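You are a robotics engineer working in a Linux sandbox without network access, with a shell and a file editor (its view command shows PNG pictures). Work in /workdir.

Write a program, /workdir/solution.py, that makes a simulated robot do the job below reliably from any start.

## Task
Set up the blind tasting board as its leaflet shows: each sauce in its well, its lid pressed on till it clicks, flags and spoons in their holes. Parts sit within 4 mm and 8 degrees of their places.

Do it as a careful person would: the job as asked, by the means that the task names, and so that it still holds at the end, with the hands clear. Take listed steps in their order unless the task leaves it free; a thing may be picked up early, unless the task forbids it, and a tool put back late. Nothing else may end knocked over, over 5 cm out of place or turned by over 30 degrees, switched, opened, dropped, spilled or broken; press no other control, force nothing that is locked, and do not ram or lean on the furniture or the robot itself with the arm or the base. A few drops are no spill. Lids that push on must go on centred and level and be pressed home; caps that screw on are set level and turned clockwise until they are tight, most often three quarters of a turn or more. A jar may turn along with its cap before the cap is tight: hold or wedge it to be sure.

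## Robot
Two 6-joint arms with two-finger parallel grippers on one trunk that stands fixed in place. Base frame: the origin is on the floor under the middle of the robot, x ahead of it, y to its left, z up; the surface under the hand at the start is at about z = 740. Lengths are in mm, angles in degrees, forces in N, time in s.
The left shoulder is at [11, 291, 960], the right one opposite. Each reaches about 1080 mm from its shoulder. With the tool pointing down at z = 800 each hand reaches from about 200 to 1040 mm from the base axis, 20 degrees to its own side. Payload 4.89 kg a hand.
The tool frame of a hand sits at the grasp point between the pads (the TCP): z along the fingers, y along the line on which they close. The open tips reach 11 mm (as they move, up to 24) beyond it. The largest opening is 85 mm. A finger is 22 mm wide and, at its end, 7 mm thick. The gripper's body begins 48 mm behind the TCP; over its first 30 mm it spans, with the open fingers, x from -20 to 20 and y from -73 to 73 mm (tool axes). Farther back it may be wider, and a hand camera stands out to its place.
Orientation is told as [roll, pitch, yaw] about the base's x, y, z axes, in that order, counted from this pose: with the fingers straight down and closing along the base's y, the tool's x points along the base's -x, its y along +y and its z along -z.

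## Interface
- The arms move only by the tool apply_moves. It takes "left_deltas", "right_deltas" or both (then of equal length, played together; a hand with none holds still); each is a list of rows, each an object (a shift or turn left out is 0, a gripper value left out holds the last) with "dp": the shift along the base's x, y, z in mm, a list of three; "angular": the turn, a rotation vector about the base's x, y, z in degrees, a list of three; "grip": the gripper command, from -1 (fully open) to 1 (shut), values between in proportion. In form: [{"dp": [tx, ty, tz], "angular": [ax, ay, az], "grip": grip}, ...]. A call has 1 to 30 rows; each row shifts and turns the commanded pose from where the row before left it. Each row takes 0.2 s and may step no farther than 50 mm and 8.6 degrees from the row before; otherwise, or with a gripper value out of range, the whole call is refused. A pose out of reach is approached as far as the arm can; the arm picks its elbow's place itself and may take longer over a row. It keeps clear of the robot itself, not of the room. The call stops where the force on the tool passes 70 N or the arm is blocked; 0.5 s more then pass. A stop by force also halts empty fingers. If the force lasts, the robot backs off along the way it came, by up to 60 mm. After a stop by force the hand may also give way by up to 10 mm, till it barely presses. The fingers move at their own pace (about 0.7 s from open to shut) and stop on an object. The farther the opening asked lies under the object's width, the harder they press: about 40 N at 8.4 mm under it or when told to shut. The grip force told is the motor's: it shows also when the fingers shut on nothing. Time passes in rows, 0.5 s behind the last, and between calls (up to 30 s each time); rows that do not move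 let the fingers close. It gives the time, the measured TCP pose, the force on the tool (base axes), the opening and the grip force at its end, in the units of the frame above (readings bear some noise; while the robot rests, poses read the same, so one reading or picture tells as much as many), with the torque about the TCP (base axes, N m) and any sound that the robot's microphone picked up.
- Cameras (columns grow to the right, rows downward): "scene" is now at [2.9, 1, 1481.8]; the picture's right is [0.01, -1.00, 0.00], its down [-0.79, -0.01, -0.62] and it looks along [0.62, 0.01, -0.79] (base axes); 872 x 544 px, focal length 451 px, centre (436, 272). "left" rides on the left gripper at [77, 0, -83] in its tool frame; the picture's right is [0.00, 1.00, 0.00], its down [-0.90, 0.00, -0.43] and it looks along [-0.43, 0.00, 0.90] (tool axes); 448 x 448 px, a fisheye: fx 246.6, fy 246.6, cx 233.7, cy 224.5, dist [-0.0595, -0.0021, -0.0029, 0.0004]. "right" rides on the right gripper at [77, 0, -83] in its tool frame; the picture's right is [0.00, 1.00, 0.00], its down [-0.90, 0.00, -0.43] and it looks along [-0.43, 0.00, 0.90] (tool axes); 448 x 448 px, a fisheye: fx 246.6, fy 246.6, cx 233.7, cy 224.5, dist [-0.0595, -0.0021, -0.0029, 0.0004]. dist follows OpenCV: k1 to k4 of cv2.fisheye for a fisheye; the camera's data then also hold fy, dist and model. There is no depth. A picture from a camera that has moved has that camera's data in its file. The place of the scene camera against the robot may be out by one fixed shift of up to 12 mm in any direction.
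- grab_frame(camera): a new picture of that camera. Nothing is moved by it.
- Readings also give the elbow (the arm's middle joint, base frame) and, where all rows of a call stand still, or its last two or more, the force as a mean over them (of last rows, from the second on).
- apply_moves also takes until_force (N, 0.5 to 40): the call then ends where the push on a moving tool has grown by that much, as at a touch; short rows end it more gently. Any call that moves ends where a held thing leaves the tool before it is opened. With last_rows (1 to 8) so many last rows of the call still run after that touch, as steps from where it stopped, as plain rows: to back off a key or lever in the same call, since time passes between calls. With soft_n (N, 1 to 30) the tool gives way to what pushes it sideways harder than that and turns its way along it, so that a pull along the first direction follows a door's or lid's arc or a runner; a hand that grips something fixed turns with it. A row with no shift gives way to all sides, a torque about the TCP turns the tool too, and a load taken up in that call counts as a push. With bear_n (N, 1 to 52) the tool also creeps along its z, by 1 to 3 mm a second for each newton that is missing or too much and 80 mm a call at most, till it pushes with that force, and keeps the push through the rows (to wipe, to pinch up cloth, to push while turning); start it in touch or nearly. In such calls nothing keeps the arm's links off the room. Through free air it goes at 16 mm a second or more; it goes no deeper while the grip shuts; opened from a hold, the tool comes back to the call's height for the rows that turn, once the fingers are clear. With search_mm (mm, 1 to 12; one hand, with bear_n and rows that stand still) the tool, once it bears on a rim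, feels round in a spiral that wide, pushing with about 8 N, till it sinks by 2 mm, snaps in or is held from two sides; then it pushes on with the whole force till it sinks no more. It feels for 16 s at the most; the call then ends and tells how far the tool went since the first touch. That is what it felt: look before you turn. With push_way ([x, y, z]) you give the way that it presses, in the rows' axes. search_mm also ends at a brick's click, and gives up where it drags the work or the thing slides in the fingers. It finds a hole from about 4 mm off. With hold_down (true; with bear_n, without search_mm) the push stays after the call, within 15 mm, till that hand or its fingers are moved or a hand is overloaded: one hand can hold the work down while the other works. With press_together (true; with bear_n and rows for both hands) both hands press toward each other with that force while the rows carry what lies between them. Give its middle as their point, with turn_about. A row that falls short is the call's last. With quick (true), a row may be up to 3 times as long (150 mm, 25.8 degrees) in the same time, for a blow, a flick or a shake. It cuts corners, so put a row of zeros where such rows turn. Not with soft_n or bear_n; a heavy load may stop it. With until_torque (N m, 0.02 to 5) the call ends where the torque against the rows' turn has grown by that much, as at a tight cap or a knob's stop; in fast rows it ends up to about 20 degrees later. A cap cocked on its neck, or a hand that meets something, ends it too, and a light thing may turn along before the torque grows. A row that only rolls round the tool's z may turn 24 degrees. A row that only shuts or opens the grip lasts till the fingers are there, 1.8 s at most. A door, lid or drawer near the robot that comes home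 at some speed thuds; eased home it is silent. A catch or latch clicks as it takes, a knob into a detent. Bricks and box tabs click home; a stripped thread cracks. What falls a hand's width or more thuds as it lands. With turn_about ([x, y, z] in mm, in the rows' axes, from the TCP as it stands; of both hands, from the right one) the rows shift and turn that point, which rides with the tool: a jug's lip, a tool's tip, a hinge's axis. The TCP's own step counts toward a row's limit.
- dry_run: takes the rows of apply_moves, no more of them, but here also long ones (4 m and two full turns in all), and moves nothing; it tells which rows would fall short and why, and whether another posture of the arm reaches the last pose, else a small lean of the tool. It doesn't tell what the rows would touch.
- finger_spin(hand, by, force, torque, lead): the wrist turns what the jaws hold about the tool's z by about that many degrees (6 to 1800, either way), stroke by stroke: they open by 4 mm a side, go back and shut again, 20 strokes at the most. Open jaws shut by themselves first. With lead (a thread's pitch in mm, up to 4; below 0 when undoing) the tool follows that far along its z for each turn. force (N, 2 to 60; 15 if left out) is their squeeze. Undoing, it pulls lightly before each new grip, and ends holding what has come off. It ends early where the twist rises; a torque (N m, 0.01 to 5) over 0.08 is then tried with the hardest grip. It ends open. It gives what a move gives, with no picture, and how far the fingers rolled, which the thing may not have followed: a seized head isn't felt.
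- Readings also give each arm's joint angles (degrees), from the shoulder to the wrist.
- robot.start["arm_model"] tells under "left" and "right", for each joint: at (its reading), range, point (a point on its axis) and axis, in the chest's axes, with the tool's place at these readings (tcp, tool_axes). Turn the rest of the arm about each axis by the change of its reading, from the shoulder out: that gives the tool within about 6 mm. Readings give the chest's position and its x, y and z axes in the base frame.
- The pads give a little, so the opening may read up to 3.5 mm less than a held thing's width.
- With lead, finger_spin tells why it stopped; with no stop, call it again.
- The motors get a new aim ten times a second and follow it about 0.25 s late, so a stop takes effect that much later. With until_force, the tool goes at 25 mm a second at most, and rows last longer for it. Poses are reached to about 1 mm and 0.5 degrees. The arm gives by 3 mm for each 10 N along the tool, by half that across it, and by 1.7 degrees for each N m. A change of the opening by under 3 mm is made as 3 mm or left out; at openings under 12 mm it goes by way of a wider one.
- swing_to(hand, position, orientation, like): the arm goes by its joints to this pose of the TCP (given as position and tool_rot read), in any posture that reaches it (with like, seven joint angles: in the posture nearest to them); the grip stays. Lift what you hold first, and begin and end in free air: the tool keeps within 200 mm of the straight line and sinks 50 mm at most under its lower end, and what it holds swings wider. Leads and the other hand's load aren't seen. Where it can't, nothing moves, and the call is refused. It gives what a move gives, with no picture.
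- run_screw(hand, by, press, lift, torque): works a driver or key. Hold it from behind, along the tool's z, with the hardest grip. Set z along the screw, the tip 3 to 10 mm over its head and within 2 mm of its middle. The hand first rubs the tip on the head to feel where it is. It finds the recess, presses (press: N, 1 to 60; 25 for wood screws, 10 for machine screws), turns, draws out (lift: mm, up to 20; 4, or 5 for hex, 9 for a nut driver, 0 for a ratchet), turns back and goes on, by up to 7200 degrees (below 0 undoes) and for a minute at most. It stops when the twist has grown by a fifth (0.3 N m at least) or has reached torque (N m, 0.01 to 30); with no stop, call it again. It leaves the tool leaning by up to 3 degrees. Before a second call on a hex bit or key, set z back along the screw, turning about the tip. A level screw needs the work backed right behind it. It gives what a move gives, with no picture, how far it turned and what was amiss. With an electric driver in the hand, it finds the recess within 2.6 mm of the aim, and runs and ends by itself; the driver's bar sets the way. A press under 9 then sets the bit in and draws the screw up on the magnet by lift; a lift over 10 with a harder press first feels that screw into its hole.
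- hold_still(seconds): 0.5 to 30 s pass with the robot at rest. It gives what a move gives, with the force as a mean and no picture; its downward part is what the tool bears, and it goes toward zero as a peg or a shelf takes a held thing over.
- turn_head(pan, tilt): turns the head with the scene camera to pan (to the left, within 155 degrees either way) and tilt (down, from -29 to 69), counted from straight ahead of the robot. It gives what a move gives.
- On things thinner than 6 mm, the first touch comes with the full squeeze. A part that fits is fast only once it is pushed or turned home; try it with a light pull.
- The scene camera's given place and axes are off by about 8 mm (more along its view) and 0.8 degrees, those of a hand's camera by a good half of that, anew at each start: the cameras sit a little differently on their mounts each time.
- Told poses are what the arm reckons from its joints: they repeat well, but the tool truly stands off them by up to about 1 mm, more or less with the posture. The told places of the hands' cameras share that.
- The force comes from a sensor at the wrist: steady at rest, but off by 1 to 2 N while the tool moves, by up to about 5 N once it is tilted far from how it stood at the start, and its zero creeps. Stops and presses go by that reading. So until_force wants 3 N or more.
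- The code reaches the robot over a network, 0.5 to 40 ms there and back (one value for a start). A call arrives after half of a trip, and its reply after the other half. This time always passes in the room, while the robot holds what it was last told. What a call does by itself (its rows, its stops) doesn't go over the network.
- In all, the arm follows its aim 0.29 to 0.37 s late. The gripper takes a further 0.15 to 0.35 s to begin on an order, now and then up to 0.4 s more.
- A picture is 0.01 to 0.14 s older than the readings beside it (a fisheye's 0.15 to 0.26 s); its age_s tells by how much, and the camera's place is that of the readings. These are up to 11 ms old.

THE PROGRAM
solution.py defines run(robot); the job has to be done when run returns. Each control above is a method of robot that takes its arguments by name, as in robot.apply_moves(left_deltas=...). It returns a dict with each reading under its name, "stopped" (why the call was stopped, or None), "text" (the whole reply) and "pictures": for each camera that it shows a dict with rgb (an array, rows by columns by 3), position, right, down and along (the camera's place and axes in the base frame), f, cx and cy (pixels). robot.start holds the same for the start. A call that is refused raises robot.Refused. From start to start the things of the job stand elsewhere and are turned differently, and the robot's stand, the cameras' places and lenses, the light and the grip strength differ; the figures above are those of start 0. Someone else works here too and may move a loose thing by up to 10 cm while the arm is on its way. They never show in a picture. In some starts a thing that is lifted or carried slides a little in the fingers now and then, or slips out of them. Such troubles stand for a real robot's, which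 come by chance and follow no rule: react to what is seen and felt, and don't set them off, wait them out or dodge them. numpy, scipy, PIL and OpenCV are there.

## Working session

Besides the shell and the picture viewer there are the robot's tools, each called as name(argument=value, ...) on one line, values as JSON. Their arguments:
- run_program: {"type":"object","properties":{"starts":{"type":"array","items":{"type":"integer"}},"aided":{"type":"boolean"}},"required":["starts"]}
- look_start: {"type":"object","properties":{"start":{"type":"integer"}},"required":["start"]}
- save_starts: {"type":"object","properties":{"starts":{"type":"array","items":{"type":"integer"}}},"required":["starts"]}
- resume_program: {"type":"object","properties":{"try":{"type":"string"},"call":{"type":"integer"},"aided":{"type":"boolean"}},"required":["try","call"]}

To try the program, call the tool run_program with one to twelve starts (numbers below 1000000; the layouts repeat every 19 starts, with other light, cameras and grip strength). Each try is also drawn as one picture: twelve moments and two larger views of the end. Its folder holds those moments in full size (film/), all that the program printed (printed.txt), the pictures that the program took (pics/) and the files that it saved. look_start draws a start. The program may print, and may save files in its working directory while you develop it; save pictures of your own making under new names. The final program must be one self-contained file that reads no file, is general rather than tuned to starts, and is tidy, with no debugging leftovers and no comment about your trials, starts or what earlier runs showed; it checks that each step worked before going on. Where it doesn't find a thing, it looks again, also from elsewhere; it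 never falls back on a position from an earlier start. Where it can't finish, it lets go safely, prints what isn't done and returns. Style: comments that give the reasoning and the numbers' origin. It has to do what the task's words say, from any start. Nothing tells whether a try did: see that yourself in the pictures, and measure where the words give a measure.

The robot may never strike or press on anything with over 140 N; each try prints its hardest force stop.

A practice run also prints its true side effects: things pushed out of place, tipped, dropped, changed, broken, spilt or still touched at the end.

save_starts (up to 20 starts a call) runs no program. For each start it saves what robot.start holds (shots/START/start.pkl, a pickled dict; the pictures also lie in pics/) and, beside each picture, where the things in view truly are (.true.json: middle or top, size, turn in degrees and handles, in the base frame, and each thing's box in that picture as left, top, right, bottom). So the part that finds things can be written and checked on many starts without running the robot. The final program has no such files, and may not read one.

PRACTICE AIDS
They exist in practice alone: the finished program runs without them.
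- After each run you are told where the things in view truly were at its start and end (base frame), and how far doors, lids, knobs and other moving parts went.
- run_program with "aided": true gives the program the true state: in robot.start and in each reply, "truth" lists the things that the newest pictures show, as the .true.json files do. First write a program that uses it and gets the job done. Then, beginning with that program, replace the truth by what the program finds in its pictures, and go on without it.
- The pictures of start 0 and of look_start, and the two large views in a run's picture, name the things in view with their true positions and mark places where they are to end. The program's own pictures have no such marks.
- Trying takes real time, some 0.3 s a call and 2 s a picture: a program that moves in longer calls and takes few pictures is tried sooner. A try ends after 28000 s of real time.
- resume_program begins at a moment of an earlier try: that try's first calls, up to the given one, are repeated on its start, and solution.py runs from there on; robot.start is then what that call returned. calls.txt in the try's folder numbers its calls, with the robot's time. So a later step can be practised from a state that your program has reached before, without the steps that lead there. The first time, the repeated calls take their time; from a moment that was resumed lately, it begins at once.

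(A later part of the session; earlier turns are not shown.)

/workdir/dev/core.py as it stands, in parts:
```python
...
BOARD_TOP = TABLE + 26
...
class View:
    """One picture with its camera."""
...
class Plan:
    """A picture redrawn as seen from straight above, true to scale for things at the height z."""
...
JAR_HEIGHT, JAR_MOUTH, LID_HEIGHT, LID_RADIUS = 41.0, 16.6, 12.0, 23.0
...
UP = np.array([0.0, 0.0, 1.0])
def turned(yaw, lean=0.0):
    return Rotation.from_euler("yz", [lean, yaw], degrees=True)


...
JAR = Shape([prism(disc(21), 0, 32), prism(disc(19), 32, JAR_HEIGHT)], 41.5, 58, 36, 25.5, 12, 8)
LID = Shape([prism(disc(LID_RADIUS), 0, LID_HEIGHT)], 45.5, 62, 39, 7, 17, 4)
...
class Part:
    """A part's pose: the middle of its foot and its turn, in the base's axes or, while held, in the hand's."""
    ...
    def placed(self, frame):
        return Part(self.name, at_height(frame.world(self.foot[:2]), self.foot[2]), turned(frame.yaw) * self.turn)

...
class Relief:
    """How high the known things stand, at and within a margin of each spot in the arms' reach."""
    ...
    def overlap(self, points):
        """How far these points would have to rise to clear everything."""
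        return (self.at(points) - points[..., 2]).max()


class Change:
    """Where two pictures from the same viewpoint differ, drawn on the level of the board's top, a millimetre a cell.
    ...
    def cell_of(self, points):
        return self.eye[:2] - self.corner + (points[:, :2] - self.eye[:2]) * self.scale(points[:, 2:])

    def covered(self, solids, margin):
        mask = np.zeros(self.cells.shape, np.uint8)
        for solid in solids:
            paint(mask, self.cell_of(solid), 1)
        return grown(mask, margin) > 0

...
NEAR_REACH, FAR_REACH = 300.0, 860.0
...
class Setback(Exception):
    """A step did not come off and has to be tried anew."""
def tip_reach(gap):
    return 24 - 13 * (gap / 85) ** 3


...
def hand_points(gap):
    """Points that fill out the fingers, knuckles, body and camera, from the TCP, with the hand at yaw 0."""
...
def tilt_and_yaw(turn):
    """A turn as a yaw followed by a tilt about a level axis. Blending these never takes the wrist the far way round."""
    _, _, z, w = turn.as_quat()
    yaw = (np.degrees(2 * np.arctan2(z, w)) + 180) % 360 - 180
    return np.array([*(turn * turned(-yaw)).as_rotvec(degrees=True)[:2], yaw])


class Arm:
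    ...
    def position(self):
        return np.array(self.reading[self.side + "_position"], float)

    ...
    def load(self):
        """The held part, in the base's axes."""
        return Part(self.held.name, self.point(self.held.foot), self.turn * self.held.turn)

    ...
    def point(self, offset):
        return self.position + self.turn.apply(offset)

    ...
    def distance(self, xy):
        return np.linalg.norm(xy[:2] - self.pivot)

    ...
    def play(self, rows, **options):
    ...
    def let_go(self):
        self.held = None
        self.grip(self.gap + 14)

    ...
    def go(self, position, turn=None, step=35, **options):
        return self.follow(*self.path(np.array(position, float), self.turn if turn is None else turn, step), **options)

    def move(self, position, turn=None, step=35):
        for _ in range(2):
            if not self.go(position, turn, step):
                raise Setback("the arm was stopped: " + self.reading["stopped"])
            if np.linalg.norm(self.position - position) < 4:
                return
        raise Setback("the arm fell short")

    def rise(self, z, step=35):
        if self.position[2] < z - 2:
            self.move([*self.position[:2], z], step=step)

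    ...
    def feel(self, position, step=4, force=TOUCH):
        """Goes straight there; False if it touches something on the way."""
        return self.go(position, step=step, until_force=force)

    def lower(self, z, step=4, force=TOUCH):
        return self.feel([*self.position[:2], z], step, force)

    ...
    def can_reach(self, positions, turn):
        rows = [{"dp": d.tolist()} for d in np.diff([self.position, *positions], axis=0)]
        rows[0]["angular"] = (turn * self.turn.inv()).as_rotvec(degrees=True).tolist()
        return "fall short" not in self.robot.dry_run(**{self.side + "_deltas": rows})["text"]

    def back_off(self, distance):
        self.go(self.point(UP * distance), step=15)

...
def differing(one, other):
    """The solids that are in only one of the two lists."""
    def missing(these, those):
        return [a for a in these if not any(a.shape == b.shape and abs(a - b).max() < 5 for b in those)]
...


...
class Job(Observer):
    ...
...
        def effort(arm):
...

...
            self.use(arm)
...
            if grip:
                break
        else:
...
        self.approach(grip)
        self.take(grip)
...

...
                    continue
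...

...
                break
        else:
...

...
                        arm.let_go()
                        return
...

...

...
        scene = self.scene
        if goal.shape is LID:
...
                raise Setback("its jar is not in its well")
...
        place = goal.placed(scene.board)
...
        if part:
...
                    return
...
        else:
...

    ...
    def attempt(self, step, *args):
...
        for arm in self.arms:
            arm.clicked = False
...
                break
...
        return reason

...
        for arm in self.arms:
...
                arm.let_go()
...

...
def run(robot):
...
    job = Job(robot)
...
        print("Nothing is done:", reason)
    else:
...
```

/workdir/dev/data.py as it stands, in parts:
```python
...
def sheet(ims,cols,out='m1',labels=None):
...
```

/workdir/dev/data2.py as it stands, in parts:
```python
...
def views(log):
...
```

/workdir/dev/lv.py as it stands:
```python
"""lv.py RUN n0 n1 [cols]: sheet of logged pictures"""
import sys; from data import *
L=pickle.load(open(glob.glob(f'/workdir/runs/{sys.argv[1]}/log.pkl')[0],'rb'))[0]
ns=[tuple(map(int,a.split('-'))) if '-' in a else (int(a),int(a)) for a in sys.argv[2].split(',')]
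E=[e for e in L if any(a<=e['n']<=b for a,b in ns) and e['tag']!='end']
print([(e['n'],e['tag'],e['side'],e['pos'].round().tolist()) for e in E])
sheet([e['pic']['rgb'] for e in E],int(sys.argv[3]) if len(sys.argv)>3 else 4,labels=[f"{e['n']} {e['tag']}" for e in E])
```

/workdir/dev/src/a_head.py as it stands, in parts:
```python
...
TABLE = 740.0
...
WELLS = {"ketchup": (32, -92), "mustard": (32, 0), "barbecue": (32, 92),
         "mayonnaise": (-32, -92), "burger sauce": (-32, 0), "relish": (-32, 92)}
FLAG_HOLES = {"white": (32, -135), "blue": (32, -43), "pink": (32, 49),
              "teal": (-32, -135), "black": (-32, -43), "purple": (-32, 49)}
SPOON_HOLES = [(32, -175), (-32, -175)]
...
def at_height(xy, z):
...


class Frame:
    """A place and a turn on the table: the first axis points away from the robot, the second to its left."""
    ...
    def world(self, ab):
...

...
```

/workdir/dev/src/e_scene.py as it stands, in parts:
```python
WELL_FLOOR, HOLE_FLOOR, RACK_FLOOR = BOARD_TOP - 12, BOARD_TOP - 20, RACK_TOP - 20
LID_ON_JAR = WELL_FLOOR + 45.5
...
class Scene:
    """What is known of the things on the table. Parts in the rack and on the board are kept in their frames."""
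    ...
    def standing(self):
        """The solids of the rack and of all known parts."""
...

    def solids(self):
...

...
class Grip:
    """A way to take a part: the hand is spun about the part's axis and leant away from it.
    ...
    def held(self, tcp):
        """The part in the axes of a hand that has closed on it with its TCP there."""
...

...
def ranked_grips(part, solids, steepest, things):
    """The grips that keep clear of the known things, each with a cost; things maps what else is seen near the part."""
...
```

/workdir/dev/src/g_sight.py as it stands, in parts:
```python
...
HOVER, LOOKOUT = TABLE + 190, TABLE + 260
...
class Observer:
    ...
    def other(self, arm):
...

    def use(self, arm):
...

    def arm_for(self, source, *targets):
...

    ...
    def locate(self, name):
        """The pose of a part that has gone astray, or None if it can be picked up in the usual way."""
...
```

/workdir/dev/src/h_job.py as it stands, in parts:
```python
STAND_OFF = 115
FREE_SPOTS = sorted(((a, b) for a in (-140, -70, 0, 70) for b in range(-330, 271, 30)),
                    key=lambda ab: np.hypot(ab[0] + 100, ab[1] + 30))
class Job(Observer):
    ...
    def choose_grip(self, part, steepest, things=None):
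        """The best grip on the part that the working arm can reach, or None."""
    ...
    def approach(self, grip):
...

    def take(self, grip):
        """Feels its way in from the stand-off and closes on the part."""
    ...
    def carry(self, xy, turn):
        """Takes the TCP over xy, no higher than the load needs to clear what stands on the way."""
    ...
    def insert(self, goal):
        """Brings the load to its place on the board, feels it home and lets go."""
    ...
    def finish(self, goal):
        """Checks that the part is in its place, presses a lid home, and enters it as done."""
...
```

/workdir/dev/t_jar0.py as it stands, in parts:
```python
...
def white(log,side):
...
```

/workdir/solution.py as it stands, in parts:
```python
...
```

```bash
cd /workdir/dev/src
cat > i_run.py <<'EOF'

    def rescue(self, part, place):
        """Takes up a part that lies askew; if the grip doesn't let it go in upright, the other hand takes it over."""
        def effort(arm):
            return arm.distance(part.middle) + 10 * max(self.other(arm).distance(place.foot) - FAR_REACH, 0)

        for arm in sorted(self.arms, key=effort):
            self.use(arm)
            grip = self.choose_grip(part, 55)
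            if grip:
                break
        else:
            raise Setback("it lies out of reach")
        self.approach(grip)
        self.take(grip)
        note("rescued", arm.gap, arm.held.foot)
        arm.move(arm.position + 25 * (part.axis if part.tilt < 20 else UP), step=5)
        if grip.passable:
            self.hand_over()
        if part.shape.round or not (grip.ready or grip.passable):
            raise Setback("it has to be put down and taken anew")

    def meetings(self):
        """Ways for the other hand to take the load over, each with a cost: its grip in the holding hand's axes,
        and the turn of the holding hand at which both lean alike to their own sides."""
        giver, shape = self.arm, self.arm.held.shape
        own, fingers = KDTree(hand_points(shape.width + 14)), hand_points(max(shape.opening, 44))
        for spin in range(0, 360, 15 if shape.round else 180):
            for lean in (0, -15, 15, -30, 30):
                grip = Grip(giver.held, spin, lean, opening=max(shape.opening, 44))
                if not 60 < np.degrees(np.arccos(grip.way[2])) < 152:
                    continue
                sweep = grip.tcp + grip.turn.apply(fingers) + grip.way * np.array([0, 25, 60])[:, None, None]
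                room = own.query(sweep.reshape(-1, 3))[0].min()
                across, up = (v / np.linalg.norm(v) for v in ((UP - grip.way) * giver.outward, UP + grip.way))
                turn = Rotation.from_matrix([np.cross(across, up), across, up])
                twist = max(abs(tilt_and_yaw(t)[2]) for t in (turn, turn * grip.turn))
                if room > 4 and twist < 125:
                    yield abs(lean) / 3 + max(twist - 90, 0) / 3 - min(room, 14), grip, turn

    def hand_over(self):
        giver, taker = self.arm, self.other(self.arm)
        meeting = np.array([max(self.scene.board.xy[0], 450), 0, LOOKOUT])
        for cost, grip, turn in sorted(self.meetings(), key=lambda way: way[0])[:12]:
            tcp = meeting + turn.apply(grip.tcp)
            if (giver.can_reach([meeting], turn)
                    and taker.can_reach([tcp + turn.apply(grip.way) * STAND_OFF, tcp], turn * grip.turn)):
                break
        else:
            raise Setback("the hands cannot meet")
        note("meet", cost, tilt_and_yaw(turn), tilt_and_yaw(turn * grip.turn))
        giver.rise(LOOKOUT)
        giver.move(meeting, turn)
        tcp, turn = giver.point(grip.tcp), giver.turn * grip.turn
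        taker.grip(grip.opening)
        taker.move(tcp + turn.apply(UP) * STAND_OFF, turn)
        giver.play([{}])
        if not taker.feel(tcp, step=5, force=5):
            raise Setback("the hands touched")
        taker.take(grip.held(grip.tcp), 4.5)
        note("taken over", taker.gap, taker.reading[taker.side + "_force"])
        giver.let_go()
        giver.back_off(90)
        self.use(taker)
        taker.play([{}])

    def put_down(self):
        """Sets the load down on bare table: upright if the grip allows, else as it lies in the upright hand."""
        arm, board = self.arm, self.scene.board
        outline, lean = arm.outline(), arm.lean if abs(arm.lean) < 51 else 0
        for margin in (35, 20, 8):
            relief = Relief(self.scene.solids(), margin)
            for ab in FREE_SPOTS:
                for turn in (turned(board.yaw + yaw, lean) for yaw in (0, 90, -90)):
                    points = turn.apply(outline)
                    tcp = at_height(board.world(ab) - turn.apply(arm.held.middle)[:2], TABLE - points[:, 2].min())
                    if (relief.overlap(tcp + points) < 0.1 and NEAR_REACH < arm.distance(tcp) < FAR_REACH - 60
                            and arm.can_reach([at_height(tcp, HOVER), tcp], turn)):
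                        self.carry(tcp, turn)
                        arm.lower(tcp[2] - 10, step=3)
                        note("put down", ab, margin, arm.position[2] - tcp[2])
                        arm.let_go()
                        return
        raise Setback("there is no room to put it down")

    def get_clear(self):
        """After a setback: leaves both hands empty and well over the table."""
        for arm in sorted(self.arms, key=lambda arm: bool(arm.held)):
            if arm.held:
                self.use(arm).go(arm.position + UP * 25, step=6)
                self.put_down()
            if not arm.parked:
                arm.back_off(60)
                arm.go(at_height(arm.position, max(HOVER, arm.position[2])))

    def place(self, goal):
        """Gets one part from wherever it is to its place on the board."""
        scene = self.scene
        if goal.shape is LID:
            jars = [p for p in scene.done if p.shape is JAR and np.linalg.norm((p.foot - goal.foot)[:2]) < 10]
            if not jars:
                raise Setback("its jar is not in its well")
            goal = Part("lid", at_height(jars[0].foot, goal.foot[2]))
        place = goal.placed(scene.board)
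        part = self.locate(goal.name) if self.astray else None
        if part:
            if part.near(place, 7):
                self.arm_for(place.foot)
                if self.finish(goal):
                    return
            self.girth = None
            self.rescue(part, place)
        else:
            if self.astray and self.slot:
                scene.racked.insert(0, self.slot)
            self.astray = False
            (self.pick_round if goal.shape.round else self.pick_stick)(place)
        self.insert(goal)
        if not self.finish(goal):
            raise Setback("it is not seen to be in its place")

    def trouble_with(self, step, *args):
        try:
            step(*args)
        except (Setback, self.robot.Refused) as setback:
            note("SETBACK", step.__name__, args and args[0].name, str(setback))
            return str(setback)
        return None

    def attempt(self, step, *args):
        """Tries a step till it works; gives the last reason if it never does."""
        self.astray, self.tried, self.slot = False, [], None
        for arm in self.arms:
            arm.clicked = False
        for _ in range(9):
            reason = self.trouble_with(step, *args)
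            if not reason:
                break
            if self.trouble_with(self.get_clear) and self.trouble_with(self.get_clear):
                self.trouble_with(self.abandon)
        return reason

    def abandon(self):
        """The last resort: lowers the load where it is till it touches, and lets go."""
        for arm in self.arms:
            if arm.held:
                arm.lower(TABLE + tip_reach(0))
                arm.let_go()
        self.get_clear()

    def park(self):
        for arm in self.arms:
            arm.park()


def run(robot):
    steps = [(f"the {sauce} jar", Part(sauce, [*ab, WELL_FLOOR])) for sauce, ab in WELLS.items()]
    steps += [(f"the lid of the {sauce} jar", Part("lid", [*ab, LID_ON_JAR - LID_HEIGHT])) for sauce, ab in WELLS.items()]
    steps += [(f"the {colour} flag", Part(colour, [*ab, HOLE_FLOOR], turned(90))) for colour, ab in FLAG_HOLES.items()]
    steps += [(f"the {row} spoon", Part("spoon", [*ab, HOLE_FLOOR], turned(90)))
              for row, ab in zip(("back", "front"), SPOON_HOLES)]
    job = Job(robot)
    if reason := job.attempt(job.get_bearings):
        print("Nothing is done:", reason)
    else:
        for what, goal in steps:
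            note("=====", what)
            if reason := job.attempt(job.place, goal):
                print(f"Not done: {what}: {reason}")
    job.attempt(job.park)
EOF
cat > x_hook.py <<'EOF'


import pickle, sys, traceback
_LOG, _KEEP, _NOTES, _N = [], [], open('notes.txt', 'w'), [0]
np.set_printoptions(precision=2, suppress=True, linewidth=250)
def note(*a):
    print(f'[{_N[0]}]', *[round(float(x), 2) if isinstance(x, (float, np.floating)) else x for x in a], file=_NOTES, flush=True)
def _pp(p): return p and (p.name, p.foot, p.turn.as_quat())
def _vv(v): return (v.picture, v.mount_, v.white_, v.truth_)
def keep(tag, name, job, views, part, extra):
    sc = job.scene
    T = {}
    for vs in views.values():
        for v in vs:
            for t in v.truth_ or []: T[t['name'], tuple(t['centre'])] = t
    key = {'lid': 'lid', 'spoon': 'spoon'}.get(name, name)
    near = sorted((t for t in T.values() if key in t['name']), key=lambda t: np.linalg.norm(np.array(t['centre']) - (part.middle if part else 0)))
    note(tag, name, part and (part.middle, 'tilt', round(part.tilt), 'axis', part.axis), 'extra', extra if tag == 'stands' else [p.middle for p in extra],
         'TRUTH', [(t['centre'], t['tilt'], t['yaw']) for t in near[:1 if part else 6]])
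    _KEEP.append(dict(n=_N[0], tag=tag, name=name, part=_pp(part), board=(*sc.board.xy, sc.board.yaw), solids=sc.solids(), standing=sc.standing(), truth=list(T.values()),
                      arms=[dict(side=a.side, old=[_vv(v) for v in a.backdrop.views], new=[_vv(v) for v in vs], solids=a.backdrop.solids) for a, vs in views.items()]))
_look, _run, _play = Arm.look, run, Arm.play
class _Proxy:
    def __init__(s, r): s._r = r; s.start = r.start; s.Refused = r.Refused; s.truth = None
    def __getattr__(s, k):
        f = getattr(s._r, k)
        def g(**kw):
            _N[0] += 1; r = f(**kw)
            if k == 'grab_frame': s.truth = r.get('truth')
            st = r.get('stopped')
            if st and 'as much as was asked' not in st: note('STOP', st[:140])
            if r.get('heard') and 'snap' not in str(r.get('heard')): note('HEARD', r['heard'])
            return r
        return g
def _spy(self):
    v = _look(self); fr = sys._getframe(1)
    v.mount_, v.white_, v.truth_ = self.mount.copy(), self.white.copy(), self.robot.truth
    _LOG.append(dict(n=_N[0], tag=fr.f_code.co_name + '<' + fr.f_back.f_code.co_name, pic=v.picture, mount=v.mount_, white=v.white_, side=self.side,
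                     pos=self.position, rot=self.turn.as_rotvec(degrees=True), gap=self.gap, truth=self.robot.truth))
    return v
Arm.look = _spy
# forced drops: _DROP = share of the parts dropped once, by kind
_D = dict(armed=False, rows=0, rng=None)
_attempt = Job.attempt
def _att(self, step, *args):
    if args:
        kind = 'jar' if args[0].shape is JAR else 'lid' if args[0].shape is LID else 'stick'
        _D['armed'] = _D['rng'].random() < _DROP.get(kind, 0); _D['rows'] = _D['rng'].integers(1, 46 if kind == 'stick' else 32)
    return _attempt(self, step, *args)
Job.attempt = _att
def _drop(self, rows, **o):
    if self.held and _D['armed'] and not o.get('bear_n'):
        if _D['rows'] < len(rows):
            k = _D['rows']; _D['armed'] = False; sh = self.held.shape
            g = lambda gap: float(np.clip(1 - gap / 42.6, -1, 1))
            rows = [dict(r) for r in rows]; rows[k]['grip'] = g(sh.width + 9)
            self.reading = self.robot.apply_moves(**{self.side + '_deltas': rows}, **o)
            note('FORCED DROP', self.held.name, 'row', k, 'of', len(rows), 'end', self.load.foot)
            self.robot.hold_still(seconds=1); self.opening = self.gap; self.let_go()
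            raise Setback('it slipped out of the fingers')
        _D['rows'] -= len(rows)
    return _play(self, rows, **o)
Arm.play = _drop
def run(robot):
    p = _Proxy(robot); _D['rng'] = np.random.default_rng(int(abs(robot.start['left_position'][0] * 1000 + robot.start['pictures']['scene']['rgb'].sum())) + _SEED)
    try:
        _run(p)
        _LOG.append(dict(n=_N[0], tag='end', pic=robot.grab_frame(camera='scene')['pictures']['scene'], side='scene'))
    except Exception:
        note(traceback.format_exc()); raise
    finally:
        pickle.dump((_LOG, _KEEP), open('log.pkl', 'wb'))
EOF
cat > ../build.sh <<'EOF'
# build.sh ['{"jar":.5}' [seed]]
cd /workdir/dev/src
cat a_head.py c_round.py d_rack.py f_parts.py b_arm.py e_scene.py g_sight.py h_job.py i_run.py > ../core.py
(cat ../core.py x_hook.py; echo "_DROP, _SEED = ${1:-{\}}, ${2:-0}") > /workdir/solution.py
python -m py_compile /workdir/solution.py && tail -1 /workdir/solution.py
EOF
sed -i "s/L=pickle.load(open(glob.glob(f'\/workdir\/runs\/{sys.argv\[1\]}\*\/log.pkl')\[0\],'rb'))/L=pickle.load(open(glob.glob(f'\/workdir\/runs\/{sys.argv[1]}\/log.pkl')[0],'rb'))[0]/" ../lv.py
bash ../build.sh; cd ..; python - <<'EOF'
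import time, numpy as np
from core import *
sc=Scene(); sc.board=Frame(520,50,0); sc.rack=Frame(680,20,5)
for part in (Part.standing('ketchup',np.array([400,-200,781.])), Part.standing('lid',np.array([400,-200,752.])), Part('blue',[400,-200,742.5],turned(30,90)*turned(90)), Part('ketchup',[400,-200,761],turned(30,90)), Part('lid',[400,-200,752],turned(30,180))):
    t=time.time(); G=sorted(ranked_grips(part,sc.solids(),55,None),key=lambda c:c[0]); print(part.name,len(G),round(time.time()-t,2))
    for c,g in G[:3]: print('   ',round(c,1),g.ready,g.passable,tilt_and_yaw(g.turn).round(),g.tcp.round(1),g.held(g.tcp).foot.round(1))
    g=G[0][1]
    if g.passable:
        class A: pass
        for out in (1,-1):
            j=Job.__new__(Job); j.arm=A(); j.arm.held=g.held(g.tcp+g.way*(0 if part.shape.round else 10)); j.arm.outward=out
            t=time.time(); M=sorted(j.meetings(),key=lambda m:m[0])
            for c,gg,tu in M[:2]: print('      meet',out,len(M),round(c,1),tilt_and_yaw(tu).round(),tilt_and_yaw(tu*gg.turn).round(),round(time.time()-t,2))
EOF
```

```text
_DROP, _SEED = {}, 0
ketchup 105 0.06
    0.0 True False [0. 0. 0.] [ 400.  -200.   777.5] [  0.    0.  -37.5]
    0.5 True False [ 0.  0. 15.] [ 400.  -200.   777.5] [  0.    0.  -37.5]
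    0.5 True False [ -0.  -0. -15.] [ 400.  -200.   777.5] [  0.    0.  -37.5]
lid 104 0.05
    0.0 True False [0. 0. 0.] [ 400. -200.  764.] [  0.   0. -24.]
    0.5 True False [ 0.  0. 15.] [ 400. -200.  764.] [  0.   0. -24.]
    0.5 True False [ -0.  -0. -15.] [ 400. -200.  764.] [  0.   0. -24.]
blue 12 0.06
    30.5 False True [-0. -0. 30.] [ 430.3 -182.5  754.5] [-35.   0. -12.]
    32.5 False True [-0. -0. 30.] [ 421.7 -187.5  754.5] [-25.  -0. -12.]
    32.5 False True [-0. -0. 30.] [ 439.  -177.5  754.5] [-45.   0. -12.]
      meet 1 5 -12.9 [-45.  -0. -90.] [45. -0.  0.] 0.05
      meet 1 5 -6.5 [-45.   0. -75.] [45. -0.  0.] 0.05
      meet -1 5 -12.9 [45. -0. 90.] [-45.  -0.   0.] 0.04
      meet -1 5 -6.5 [45. -0. 75.] [-45.   0.   0.] 0.05
ketchup 26 0.03
    21.0 False True [-0. -0. 30.] [ 417.8 -189.8  773. ] [-20.5   0.  -12. ]
    31.5 False True [13.  7. 30.] [ 419.3 -192.4  772.6] [-20.5   0.  -12. ]
    31.5 False True [-8. 13. 30.] [ 420.4 -188.2  772.6] [-19.8  -0.  -17.3]
      meet 1 11 -14.0 [-45.  -0. -90.] [45. -0.  0.] 0.41
      meet 1 11 -7.6 [-45.   0. -75.] [45. -0.  0.] 0.41
      meet -1 11 -14.0 [45. -0. 90.] [-45.   0.   0.] 0.41
      meet -1 11 -7.6 [45.  0. 75.] [-45.   0.   0.] 0.41
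lid 45 0.04
    20.0 False True [0. 0. 0.] [ 400. -200.  763.] [  0.  -0. -11.]
    20.5 False True [ 0.  0. 15.] [ 400. -200.  763.] [  0.  -0. -11.]
    20.5 False True [  0.   0. -15.] [ 400. -200.  763.] [  0.  -0. -11.]
      meet 1 10 -4.0 [-75.   0. -15.] [ 75.  -0. -90.] 0.07
      meet 1 10 -4.0 [-75.  -0.  -0.] [ 75.  -0. -90.] 0.07
      meet -1 10 -4.0 [ 75.   0. -15.] [-75.   0.  90.] 0.07
      meet -1 10 -4.0 [75. -0.  0.] [-75.  -0.  90.] 0.07/workdir/dev/core.py:1383: RuntimeWarning: invalid value encountered in arccos
  if not 60 < np.degrees(np.arccos(grip.way[2])) < 152:
```

```bash
cd /workdir/dev; sed -i 's/if not 60 < np.degrees(np.arccos(grip.way\[2\])) < 152:/if not -0.88 < grip.way[2] < 0.5:/' src/i_run.py; bash build.sh; wc -l core.py
```

```text
_DROP, _SEED = {}, 0
1522 core.py
```

run_program(starts=[14,15], aided=true)

```text
start 14: the program ran to its end; ended at 1678 s after 1179 calls; force stops 2, the hardest at 76 N; side effects: none; picture: runs/015_start14/film.png
truly, at the start (base frame, mm): barbecue sauce sample middle [684.0, -66.0, 760.0], turned 148.0 degrees; pink flag middle [588.0, -74.0, 786.0], turned -82.0 degrees; mustard sample middle [334.0, -351.0, 760.0], turned 171.0 degrees; blue flag middle [567.0, 56.0, 786.0], turned -82.0 degrees; ketchup sample middle [478.0, -291.0, 760.0], turned -67.0 degrees; white flag middle [599.0, -165.0, 786.0], turned -82.0 degrees; relish sample middle [319.0, -78.0, 760.0], turned 111.0 degrees; purple flag middle [577.0, 10.0, 786.0], turned -82.0 degrees; burger sauce sample middle [346.0, -221.0, 760.0], turned -92.0 degrees; black flag middle [593.0, -122.0, 786.0], turned -82.0 degrees; mayonnaise sample middle [438.0, -202.0, 760.0], turned -115.0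 degrees; teal flag middle [580.0, -34.0, 786.0], turned -82.0 degrees; tasting spoon middle [606.0, -207.0, 798.0], turned -82.0 degrees; tasting spoon middle [612.0, -250.0, 798.0], turned -82.0 degrees; sample lid middle [609.0, 257.0, 746.0], turned 179.0 degrees; sample lid middle [415.0, 245.0, 746.0], turned -65.0 degrees
truly, at the end (base frame, mm): barbecue sauce sample middle [484.0, 130.0, 774.0], turned 177.0 degrees; pink flag middle [484.0, 89.0, 788.0], turned -90.0 degrees; mustard sample middle [484.0, 38.0, 774.0], turned -145.0 degrees; blue flag middle [484.0, -3.0, 788.0], turned -90.0 degrees; ketchup sample middle [484.0, -54.0, 774.0], turned -66.0 degrees; white flag middle [484.0, -98.0, 788.0], turned -90.0 degrees; relish sample middle [420.0, 130.0, 774.0], turned 112.0 degrees; purple flag middle [301.0, -14.0, 743.0], turned -64.0 degrees; burger sauce sample middle [420.0, 38.0, 774.0], turned -92.0 degrees; black flag middle [419.0, -7.0, 788.0], turned -90.0 degrees; mayonnaise sample middle [420.0, -53.0, 774.0], turned -160.0 degrees; teal flag middle [420.0, -99.0, 788.0], turned -90.0 degrees; tasting spoon middle [484.0, -137.0, 800.0], turned -90.0 degrees; tasting spoon middle [359.0, -2.0, 763.0], turned 18.0 degrees; sample lid middle [420.0, -53.0, 793.0], turned -137.0 degrees; sample lid middle [484.0, 130.0, 793.0], turned -64.0 degrees
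Not done: the front spoon: it lies out of reach

start 15: the program ran to its end; ended at 1782 s after 1255 calls; force stops 0; side effects: none; picture: runs/015_start15/film.png
truly, at the start (base frame, mm): barbecue sauce sample middle [331.0, -140.0, 760.0], turned 23.0 degrees; pink flag middle [611.0, 115.0, 786.0], turned -93.0 degrees; mustard sample middle [566.0, -248.0, 760.0], turned 7.0 degrees; blue flag middle [615.0, 247.0, 786.0], turned -93.0 degrees; ketchup sample middle [323.0, -239.0, 760.0], turned 81.0 degrees; white flag middle [605.0, 24.0, 786.0], turned -93.0 degrees; relish sample middle [458.0, -163.0, 760.0], turned -111.0 degrees; purple flag middle [616.0, 199.0, 786.0], turned -93.0 degrees; burger sauce sample middle [303.0, 77.0, 760.0], turned -172.0 degrees; black flag middle [606.0, 67.0, 786.0], turned -93.0 degrees; mayonnaise sample middle [582.0, -126.0, 760.0], turned -158.0 degrees; teal flag middle [611.0, 155.0, 786.0], turned -93.0 degrees; tasting spoon middle [603.0, -19.0, 798.0], turned -93.0 degrees; tasting spoon middle [601.0, -63.0, 798.0], turned -93.0 degrees; sample lid middle [539.0, 400.0, 746.0], turned 91.0 degrees; sample lid middle [340.0, 385.0, 746.0], turned -136.0 degrees
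truly, at the end (base frame, mm): barbecue sauce sample middle [484.0, 229.0, 774.0], turned -22.0 degrees; pink flag middle [168.0, 106.0, 48.0], turned 20.0 degrees; mustard sample middle [485.0, 138.0, 774.0], turned 8.0 degrees; blue flag middle [485.0, 97.0, 788.0], turned -90.0 degrees; ketchup sample middle [484.0, 45.0, 774.0], turned 96.0 degrees; white flag middle [484.0, 1.0, 788.0], turned -90.0 degrees; relish sample middle [420.0, 230.0, 774.0], turned -111.0 degrees; purple flag middle [418.0, 186.0, 788.0], turned -90.0 degrees; burger sauce sample middle [420.0, 137.0, 774.0], turned -172.0 degrees; black flag middle [421.0, 93.0, 788.0], turned -90.0 degrees; mayonnaise sample middle [420.0, 45.0, 774.0], turned 172.0 degrees; teal flag middle [421.0, 1.0, 788.0], turned -90.0 degrees; tasting spoon middle [417.0, -38.0, 800.0], turned -90.0 degrees; tasting spoon middle [484.0, -37.0, 800.0], turned -90.0 degrees; sample lid middle [420.0, 137.0, 793.0], turned 90.0 degrees; sample lid middle [420.0, 45.0, 793.0], turned -136.0 degrees
Not done: the pink flag: the fingers did not close on it
```

```bash
cd /workdir/runs; grep -v -E "load|grip|seen|press" 015_start14/notes.txt | cut -c1-260 | tail -95
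```

```text
[98] ===== the mustard jar
[135] lowered 0.2 aim [0.11 0.03]
[142] ===== the barbecue jar
[175] lowered 0.3 aim [-0.24  0.35]
[181] ===== the mayonnaise jar
[214] lowered 0.2 aim [ 0.02 -0.1 ]
[220] ===== the burger sauce jar
[255] lowered -0.2 aim [0.27 0.23]
[262] ===== the relish jar
[293] lowered 0.39 aim [0.74 0.2 ]
[299] ===== the lid of the ketchup jar
[333] lowered 1.0 aim [ 0.12 -0.19]
[346] ===== the lid of the mustard jar
[384] lowered 6.0 aim [ 0.54 -0.4 ]
[397] ===== the lid of the barbecue jar
[432] lowered 1.0 aim [0.62 0.28]
[447] ===== the lid of the mayonnaise jar
[484] lowered 5.2 aim [ 0.2  -0.21]
[497] ===== the lid of the burger sauce jar
[529] lowered 0.9 aim [0.22 0.19]
[542] ===== the lid of the relish jar
[573] lowered 1.1 aim [-0.05  0.15]
[585] ===== the white flag
[590] rack -25 [0.28 0.49] -0.04
[607] rack -25 [-0.11 -0.89] -0.02
[615] picked white hole [0.15 0.43] [ -0.66  -0.   -85.5 ] 4.8
[621] lowered -0.2 aim [-0.3   0.33]
[635] stands white (array([483.5 , -97.28, 789.15]), 'tilt', 3, 'axis', array([ 0.  , -0.06,  1.  ])) extra True TRUTH [([484.0, -98.0, 788.0], 3, -90.0)]
[635] ===== the blue flag
[639] rack -25 [-0.22  0.37] 0.03
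[648] picked blue hole [ 0.34 -0.43] [  0.09  -0.   -86.  ] 4.8
[658] lowered 0.2 aim [ 0.44 -0.49]
[672] stands blue (array([483.59,  -3.31, 790.15]), 'tilt', 3, 'axis', array([-0.  ,  0.05,  1.  ])) extra True TRUTH [([484.0, -3.0, 788.0], 2, -90.0)]
[672] ===== the pink flag
[677] rack -25 [ 0.15 -0.02] -0.03
[685] picked pink hole [ 0.02 -0.27] [ -0.33  -0.   -83.5 ] 4.8
[690] lowered 0.1 aim [ 0.27 -0.58]
[703] stands pink (array([483.29,  89.05, 788.18]), 'tilt', 2, 'axis', array([-0.01,  0.03,  1.  ])) extra True TRUTH [([484.0, 89.0, 788.0], 3, -90.0)]
[703] ===== the teal flag
[707] rack -25 [0.05 0.01] 0.02
[715] picked teal hole [ 0.21 -0.47] [  0.01   0.   -85.6 ] 5.3
[720] lowered 0.1 aim [ 0.27 -0.15]
[734] stands teal (array([419.25, -99.01, 789.28]), 'tilt', 2, 'axis', array([-0.01, -0.04,  1.  ])) extra True TRUTH [([420.0, -99.0, 788.0], 4, -90.0)]
[734] ===== the black flag
[738] rack -25 [0.03 0.1 ] -0.02
[746] picked black hole [ 0.08 -0.15] [ -0.48   0.   -85.8 ] 4.8
[756] lowered -0.0 aim [-0.28  0.4 ]
[769] stands black (array([418.45,  -7.59, 787.09]), 'tilt', 2, 'axis', array([-0.  , -0.04,  1.  ])) extra True TRUTH [([419.0, -7.0, 788.0], 4, -90.0)]
[769] ===== the purple flag
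[773] rack -25 [ 0.04 -0.34] 0.09
[781] picked purple hole [0.17 0.08] [ -0.57   0.   -84.9 ] 4.8
[791] lowered 19.1 aim [-0.49 -0.05]
[792] STOP stopped in row 3 (right hand): it sank and bears again, or is held from two sides; the commanded pose is now the measured one
[792] searched [  0.3  -0.7 -19. ] [0.2, 0.2, 0.4]
[808] stands purple (array([418.86,  85.74, 787.86]), 'tilt', 4, 'axis', array([ 0.02, -0.06,  1.  ])) extra True TRUTH [([420.0, 85.0, 788.0], 4, -90.0)]
[808] ===== the back spoon
[812] rack -25 [0.01 0.16] -0.11
[821] picked spoon hole [-0.13 -0.04] [  -0.1   -0.  -102.9] 4.3
[828] lowered 0.2 aim [ 0.34 -0.18]
[842] stands spoon (array([ 483.42, -137.29,  797.16]), 'tilt', 1, 'axis', array([-0.01,  0.01,  1.  ])) extra True TRUTH [([484.0, -137.0, 800.0], 0, -90.0)]
[842] ===== the front spoon
[846] rack -25 [ 0.06 -0.16] 0.03
[855] picked spoon hole [0.05 0.19] [   0.4    0.  -102.5] 4.3
[865] lowered 19.1 aim [ 0.48 -0.24]
[866] searched [ -1.7  -1.6 -20.3] [2.9, -3.3, 6.8]
[883] stands spoon (array([ 414.82, -139.85,  799.49]), 'tilt', 3, 'axis', array([-0.01, -0.05,  1.  ])) extra False TRUTH [([418.0, -140.0, 800.0], 4, -89.0)]
[909] locate spoon (array([ 418.47, -140.03,  799.05]), 'tilt', 3, 'axis', array([-0.06, -0.02,  1.  ])) extra [] TRUTH [([418.0, -140.0, 800.0], 4, -89.0)]
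[921] stands spoon (array([ 415.31, -139.94,  801.05]), 'tilt', 3, 'axis', array([-0.01, -0.05,  1.  ])) extra False TRUTH [([418.0, -140.0, 800.0], 4, -89.0)]
[926] rescued 4.3 [  -1.86    0.   -102.59]
[936] board found anew [451.56  37.79] 0.1 1000.0
[944] board found anew [451.47  37.64] 0.04 1000.0
[952] board found anew [451.53  37.58] 0.04 1000.0
[952] SETBACK place spoon the board does not stay put
[957] put down (-140, -30) 35 -1.2
[985] locate spoon (array([419.65, 106.11, 819.71]), 'tilt', 118, 'axis', array([ 0.17,  0.86, -0.47])) extra [] TRUTH [([359.0, -2.0, 763.0], 67, 17.0)]
[990] rescued 5.3 [-13.08   0.    -4.35]
[993] meet -14.0 [-59.11   0.   -90.  ] [59.11  0.   -2.83]
[1001] SETBACK place spoon the fingers did not close on it
[1007] STOP stopped in row 26 (left hand): the force on the tool passed its limit at 70 N (the readings are from after the stop); the commanded pose is 
[1007] SETBACK get_clear () the arm was stopped: stopped in row 26 (left hand): the force on the tool passed its limit at 70 N (the readings are from after the stop); the commanded pose is now the measured one
[1012] STOP stopped in row 1 (left hand): the force on the tool passed its limit at 76 N (the readings are from after the stop); the commanded pose is n
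[1012] SETBACK get_clear () the arm was stopped: stopped in row 1 (left hand): the force on the tool passed its limit at 76 N (the readings are from after the stop); the commanded pose is now the measured one
[1041] locate spoon (array([419.99, 100.05, 803.61]), 'tilt', 97, 'axis', array([ 0.12,  0.98, -0.13])) extra [] TRUTH [([359.0, -2.0, 763.0], 67, 18.0)]
[1043] SETBACK place spoon it lies out of reach
[1066] locate spoon (array([420.26, 101.88, 805.55]), 'tilt', 102, 'axis', array([ 0.12,  0.97, -0.2 ])) extra [] TRUTH [([359.0, -2.0, 763.0], 67, 18.0)]
[1068] SETBACK place spoon it lies out of reach
[1091] locate spoon (array([420.16, 101.12, 805.73]), 'tilt', 100, 'axis', array([ 0.1 ,  0.98, -0.18])) extra [] TRUTH [([359.0, -2.0, 763.0], 67, 18.0)]
[1093] SETBACK place spoon it lies out of reach
[1115] locate spoon (array([420.07, 100.22, 804.12]), 'tilt', 98, 'axis', array([ 0.12,  0.98, -0.14])) extra [] TRUTH [([359.0, -2.0, 763.0], 67, 18.0)]
[1120] touch 9.94
[1123] SETBACK place spoon the fingers did not close on it
[1151] locate spoon (array([420.35, 100.68, 802.91]), 'tilt', 98, 'axis', array([ 0.1 ,  0.98, -0.15])) extra [] TRUTH [([359.0, -2.0, 763.0], 67, 18.0)]
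[1153] SETBACK place spoon it lies out of reach
[1176] locate spoon (array([419.94, 101.35, 806.67]), 'tilt', 103, 'axis', array([ 0.11,  0.97, -0.22])) extra [] TRUTH [([359.0, -2.0, 763.0], 67, 18.0)]
[1178] SETBACK place spoon it lies out of reach
```

```bash
cd /workdir/runs; grep -n -A60 "the pink flag" 015_start15/notes.txt | cut -c1-260; grep -E "SETBACK|anew|STOP|slid" 015_start15/notes.txt | head -20 | cut -c1-200
```

```text
103:[707] ===== the pink flag
104-[711] rack -25 [-0.18 -0.09] -0.07
105-[719] picked pink hole [0.2  0.02] [  0.2  -0.  -83. ] 4.8
106-[727] board found anew [451.39 138.12] -0.04 1000.0
107-[735] board found anew [451.55 137.84] -0.06 1000.0
108-[744] board found anew [451.65 138.06] -0.02 1000.0
109-[744] SETBACK place pink the board does not stay put
110-[749] put down (-140, -30) 35 1.0
111-[751] HEARD thud
112-[775] locate pink (array([457.36,  43.23, 800.18]), 'tilt', 85, 'axis', array([0.99, 0.08, 0.09])) extra [] TRUTH [([168.0, 106.0, 48.0], 90, 20.0)]
113-[778] grip left cost 32.11 ready False passable True [0.   0.   4.37] [-34.85   0.   -15.24] 4
114-[782] touch 11.17
115-[785] SETBACK place pink the fingers did not close on it
116-[814] locate pink (array([457.91,  43.68, 798.59]), 'tilt', 82, 'axis', array([0.99, 0.04, 0.15])) extra [] TRUTH [([168.0, 106.0, 48.0], 90, 20.0)]
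117-[817] grip left cost 59.54 ready False passable True [-0.   -0.    2.26] [-44.51  -0.   -18.65] 1
118-[821] touch 12.67
119-[824] SETBACK place pink the fingers did not close on it
120-[851] locate pink (array([454.36,  42.21, 801.09]), 'tilt', 83, 'axis', array([0.99, 0.09, 0.12])) extra [] TRUTH [([168.0, 106.0, 48.0], 90, 20.0)]
121-[854] grip left cost 34.64 ready False passable True [ 0.   -0.    5.45] [-24.82  -0.   -15.01] 6
122-[858] touch 12.46
123-[861] SETBACK place pink the fingers did not close on it
124-[889] locate pink (array([457.41,  42.98, 798.8 ]), 'tilt', 84, 'axis', array([0.99, 0.07, 0.1 ])) extra [] TRUTH [([168.0, 106.0, 48.0], 90, 20.0)]
125-[892] grip left cost 84.53 ready False passable True [-0.   -0.    4.29] [-44.76   0.   -16.67] 2
126-[896] touch 12.49
127-[899] SETBACK place pink the fingers did not close on it
128-[927] locate pink (array([457.45,  43.05, 799.22]), 'tilt', 84, 'axis', array([0.99, 0.08, 0.1 ])) extra [] TRUTH [([168.0, 106.0, 48.0], 90, 20.0)]
129-[930] grip left cost 108.14 ready False passable True [ 0.   -0.    4.79] [-34.82   0.   -15.55] 3
130-[934] touch 12.89
131-[937] SETBACK place pink the fingers did not close on it
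132-[965] locate pink (array([457.1 ,  43.26, 800.22]), 'tilt', 85, 'axis', array([0.99, 0.08, 0.1 ])) extra [] TRUTH [([168.0, 106.0, 48.0], 90, 20.0)]
133-[968] grip left cost 110.04 ready False passable True [0.   0.   4.34] [-24.89  -0.   -14.38] 4
134-[972] touch 12.8
135-[975] SETBACK place pink the fingers did not close on it
136-[1002] locate pink (array([458.13,  43.57, 799.21]), 'tilt', 85, 'axis', array([0.99, 0.1 , 0.08])) extra [] TRUTH [([168.0, 106.0, 48.0], 90, 20.0)]
137-[1005] grip left cost 134.25 ready False passable True [0.   0.   6.02] [-44.86   0.   -15.58] 2
138-[1009] touch 11.85
139-[1012] SETBACK place pink the fingers did not close on it
140-[1039] locate pink (array([458.56,  43.16, 798.88]), 'tilt', 85, 'axis', array([0.99, 0.08, 0.09])) extra [] TRUTH [([168.0, 106.0, 48.0], 90, 20.0)]
141-[1042] grip left cost 179.52 ready False passable True [-0.   -0.    4.76] [-44.84   0.   -15.84] 1
142-[1046] touch 12.16
143-[1049] SETBACK place pink the fingers did not close on it
144-[1051] ===== the teal flag
145-[1069] rack -25 [-0.44 -0.  ] 0.06
146-[1077] picked teal hole [0.64 0.09] [ -0.05  -0.   -85.6 ] 4.8
147-[1087] lowered 19.2 aim [ 0.18 -0.4 ]
148-[1088] STOP stopped in row 3 (left hand): it sank and bears again, or is held from two sides; the commanded pose is now the measured one
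149-[1088] searched [ -0.2   0.  -18.4] [-0.3, 1.0, 0.5]
150-[1104] stands teal (array([419.24,   5.3 , 794.39]), 'tilt', 7, 'axis', array([ 0.04, -0.11,  0.99])) extra True TRUTH [([421.0, 1.0, 788.0], 4, -90.0)]
151-[1104] ===== the black flag
152-[1108] rack -25 [ 0.46 -0.04] -0.01
153-[1116] picked black hole [0.14 0.34] [ -0.4  -0.  -83.9] 4.8
154-[1124] lowered 19.0 aim [-0.3  -0.15]
155-[1125] STOP stopped in row 3 (left hand): it sank and bears again, or is held from two sides; the commanded pose is now the measured one
156-[1125] searched [  0.6   0.9 -19. ] [-0.3, -0.2, -0.6]
157-[1140] stands black (array([420.72,  94.28, 789.48]), 'tilt', 5, 'axis', array([ 0.01, -0.08,  1.  ])) extra True TRUTH [([421.0, 93.0, 788.0], 4, -90.0)]
158-[1140] ===== the purple flag
159-[1144] rack -25 [0.08 0.02] -0.06
160-[1152] picked purple hole [-0.28  0.38] [ -0.18   0.   -85.3 ] 4.8
161-[1157] lowered 2.8 aim [0.64 0.14]
162-[1158] searched [-0.5  2.6 -3.5] [-0.3, 3.0, 7.4]
163-[1175] stands purple (array([416.39, 186.52, 790.6 ]), 'tilt', 3, 'axis', array([-0.02,  0.05,  1.  ])) extra True TRUTH [([418.0, 186.0, 788.0], 4, -90.0)]
[231] STOP stopped in row 3 (right hand): it sank and bears again, or is held from two sides; the commanded pose is now the measured one
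[692] STOP stopped in row 3 (left hand): it sank and bears again, or is held from two sides; the commanded pose is now the measured one
[727] board found anew [451.39 138.12] -0.04 1000.0
[735] board found anew [451.55 137.84] -0.06 1000.0
[744] board found anew [451.65 138.06] -0.02 1000.0
[744] SETBACK place pink the board does not stay put
[785] SETBACK place pink the fingers did not close on it
[824] SETBACK place pink the fingers did not close on it
[861] SETBACK place pink the fingers did not close on it
[899] SETBACK place pink the fingers did not close on it
[937] SETBACK place pink the fingers did not close on it
[975] SETBACK place pink the fingers did not close on it
[1012] SETBACK place pink the fingers did not close on it
[1049] SETBACK place pink the fingers did not close on it
[1088] STOP stopped in row 3 (left hand): it sank and bears again, or is held from two sides; the commanded pose is now the measured one
[1125] STOP stopped in row 3 (left hand): it sank and bears again, or is held from two sides; the commanded pose is now the measured one
[1196] STOP stopped in row 3 (left hand): it sank and bears again, or is held from two sides; the commanded pose is now the measured one
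[1236] STOP stopped in row 3 (left hand): it sank and bears again, or is held from two sides; the commanded pose is now the measured one
```

```bash
cd /workdir/dev; cat > kv.py <<'EOF'
"""kv.py RUN n: change maps of a kept entry"""
import sys; from data import *
import core; from core import *
def load(run): return pickle.load(open(f'/workdir/runs/{run}/log.pkl','rb'))
def mkpart(p): return p and Part(p[0],p[1],Rotation.from_quat(p[2]))
def mkchanges(e):
    board=Frame(*e['board']); centre,half=np.round(board.world((50,-30))),np.array([270,400]); C=[];V=[]
    for a in e['arms']:
        moved=differing(a['solids'],e['solids'])
        for o,n in zip(a['old'],a['new']):
            vo,vn=View(*o[:3]),View(*n[:3]); c=Change(vo,vn,centre,half,moved,e['standing']); c.views=vo,vn; C.append(c); V.append(vn)
    return C,V
def draw(e,C,part,at=None,r=130):
    ims=[];lab=[]
    for k,c in enumerate(C):
        P=[Plan(v,Frame(*(c.corner+[270,400]),0),np.array([270,400]),BOARD_TOP,1.0).rgb for v in c.views]
        m=np.zeros(c.cells.shape+(3,)); m[...,0]=c.cells.clip(0)*255; m[...,2]=(-c.cells).clip(0)*120; m[c.cells==0]=70
        if part:
            mask=c.covered(part.solids(),0).astype(np.uint8); edge=cv2.dilate(mask,np.ones((3,3)))-mask; m[edge>0]=(0,255,0)
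        for im in (*P,m):
            if at is not None:
                i,j=c.cell_of(np.array([at]))[0].astype(int); im=np.pad(im,((300,300),(300,300),(0,0)))[i+300-r:i+300+r,j+300-r:j+300+r]
            else: im=cv2.resize(im,None,fx=.55,fy=.55,interpolation=cv2.INTER_AREA)
            ims.append(im[::-1,::-1])
    n=len(C)
    if at is None: sheet(ims,3)
    else: sheet([ims[3*k+j] for j in range(3) for k in range(n)],n)
if __name__=='__main__':
    e=[e for e in load(sys.argv[1])[1] if e['n']==int(sys.argv[2])][0]
    C,V=mkchanges(e); part=mkpart(e['part'])
    at=None if len(sys.argv)<4 else part.middle if sys.argv[3]=='p' else np.array(eval(sys.argv[3]),float)
    draw(e,C,part,at)
EOF
python kv.py 015_start14 985
```

```text
(no output)
```

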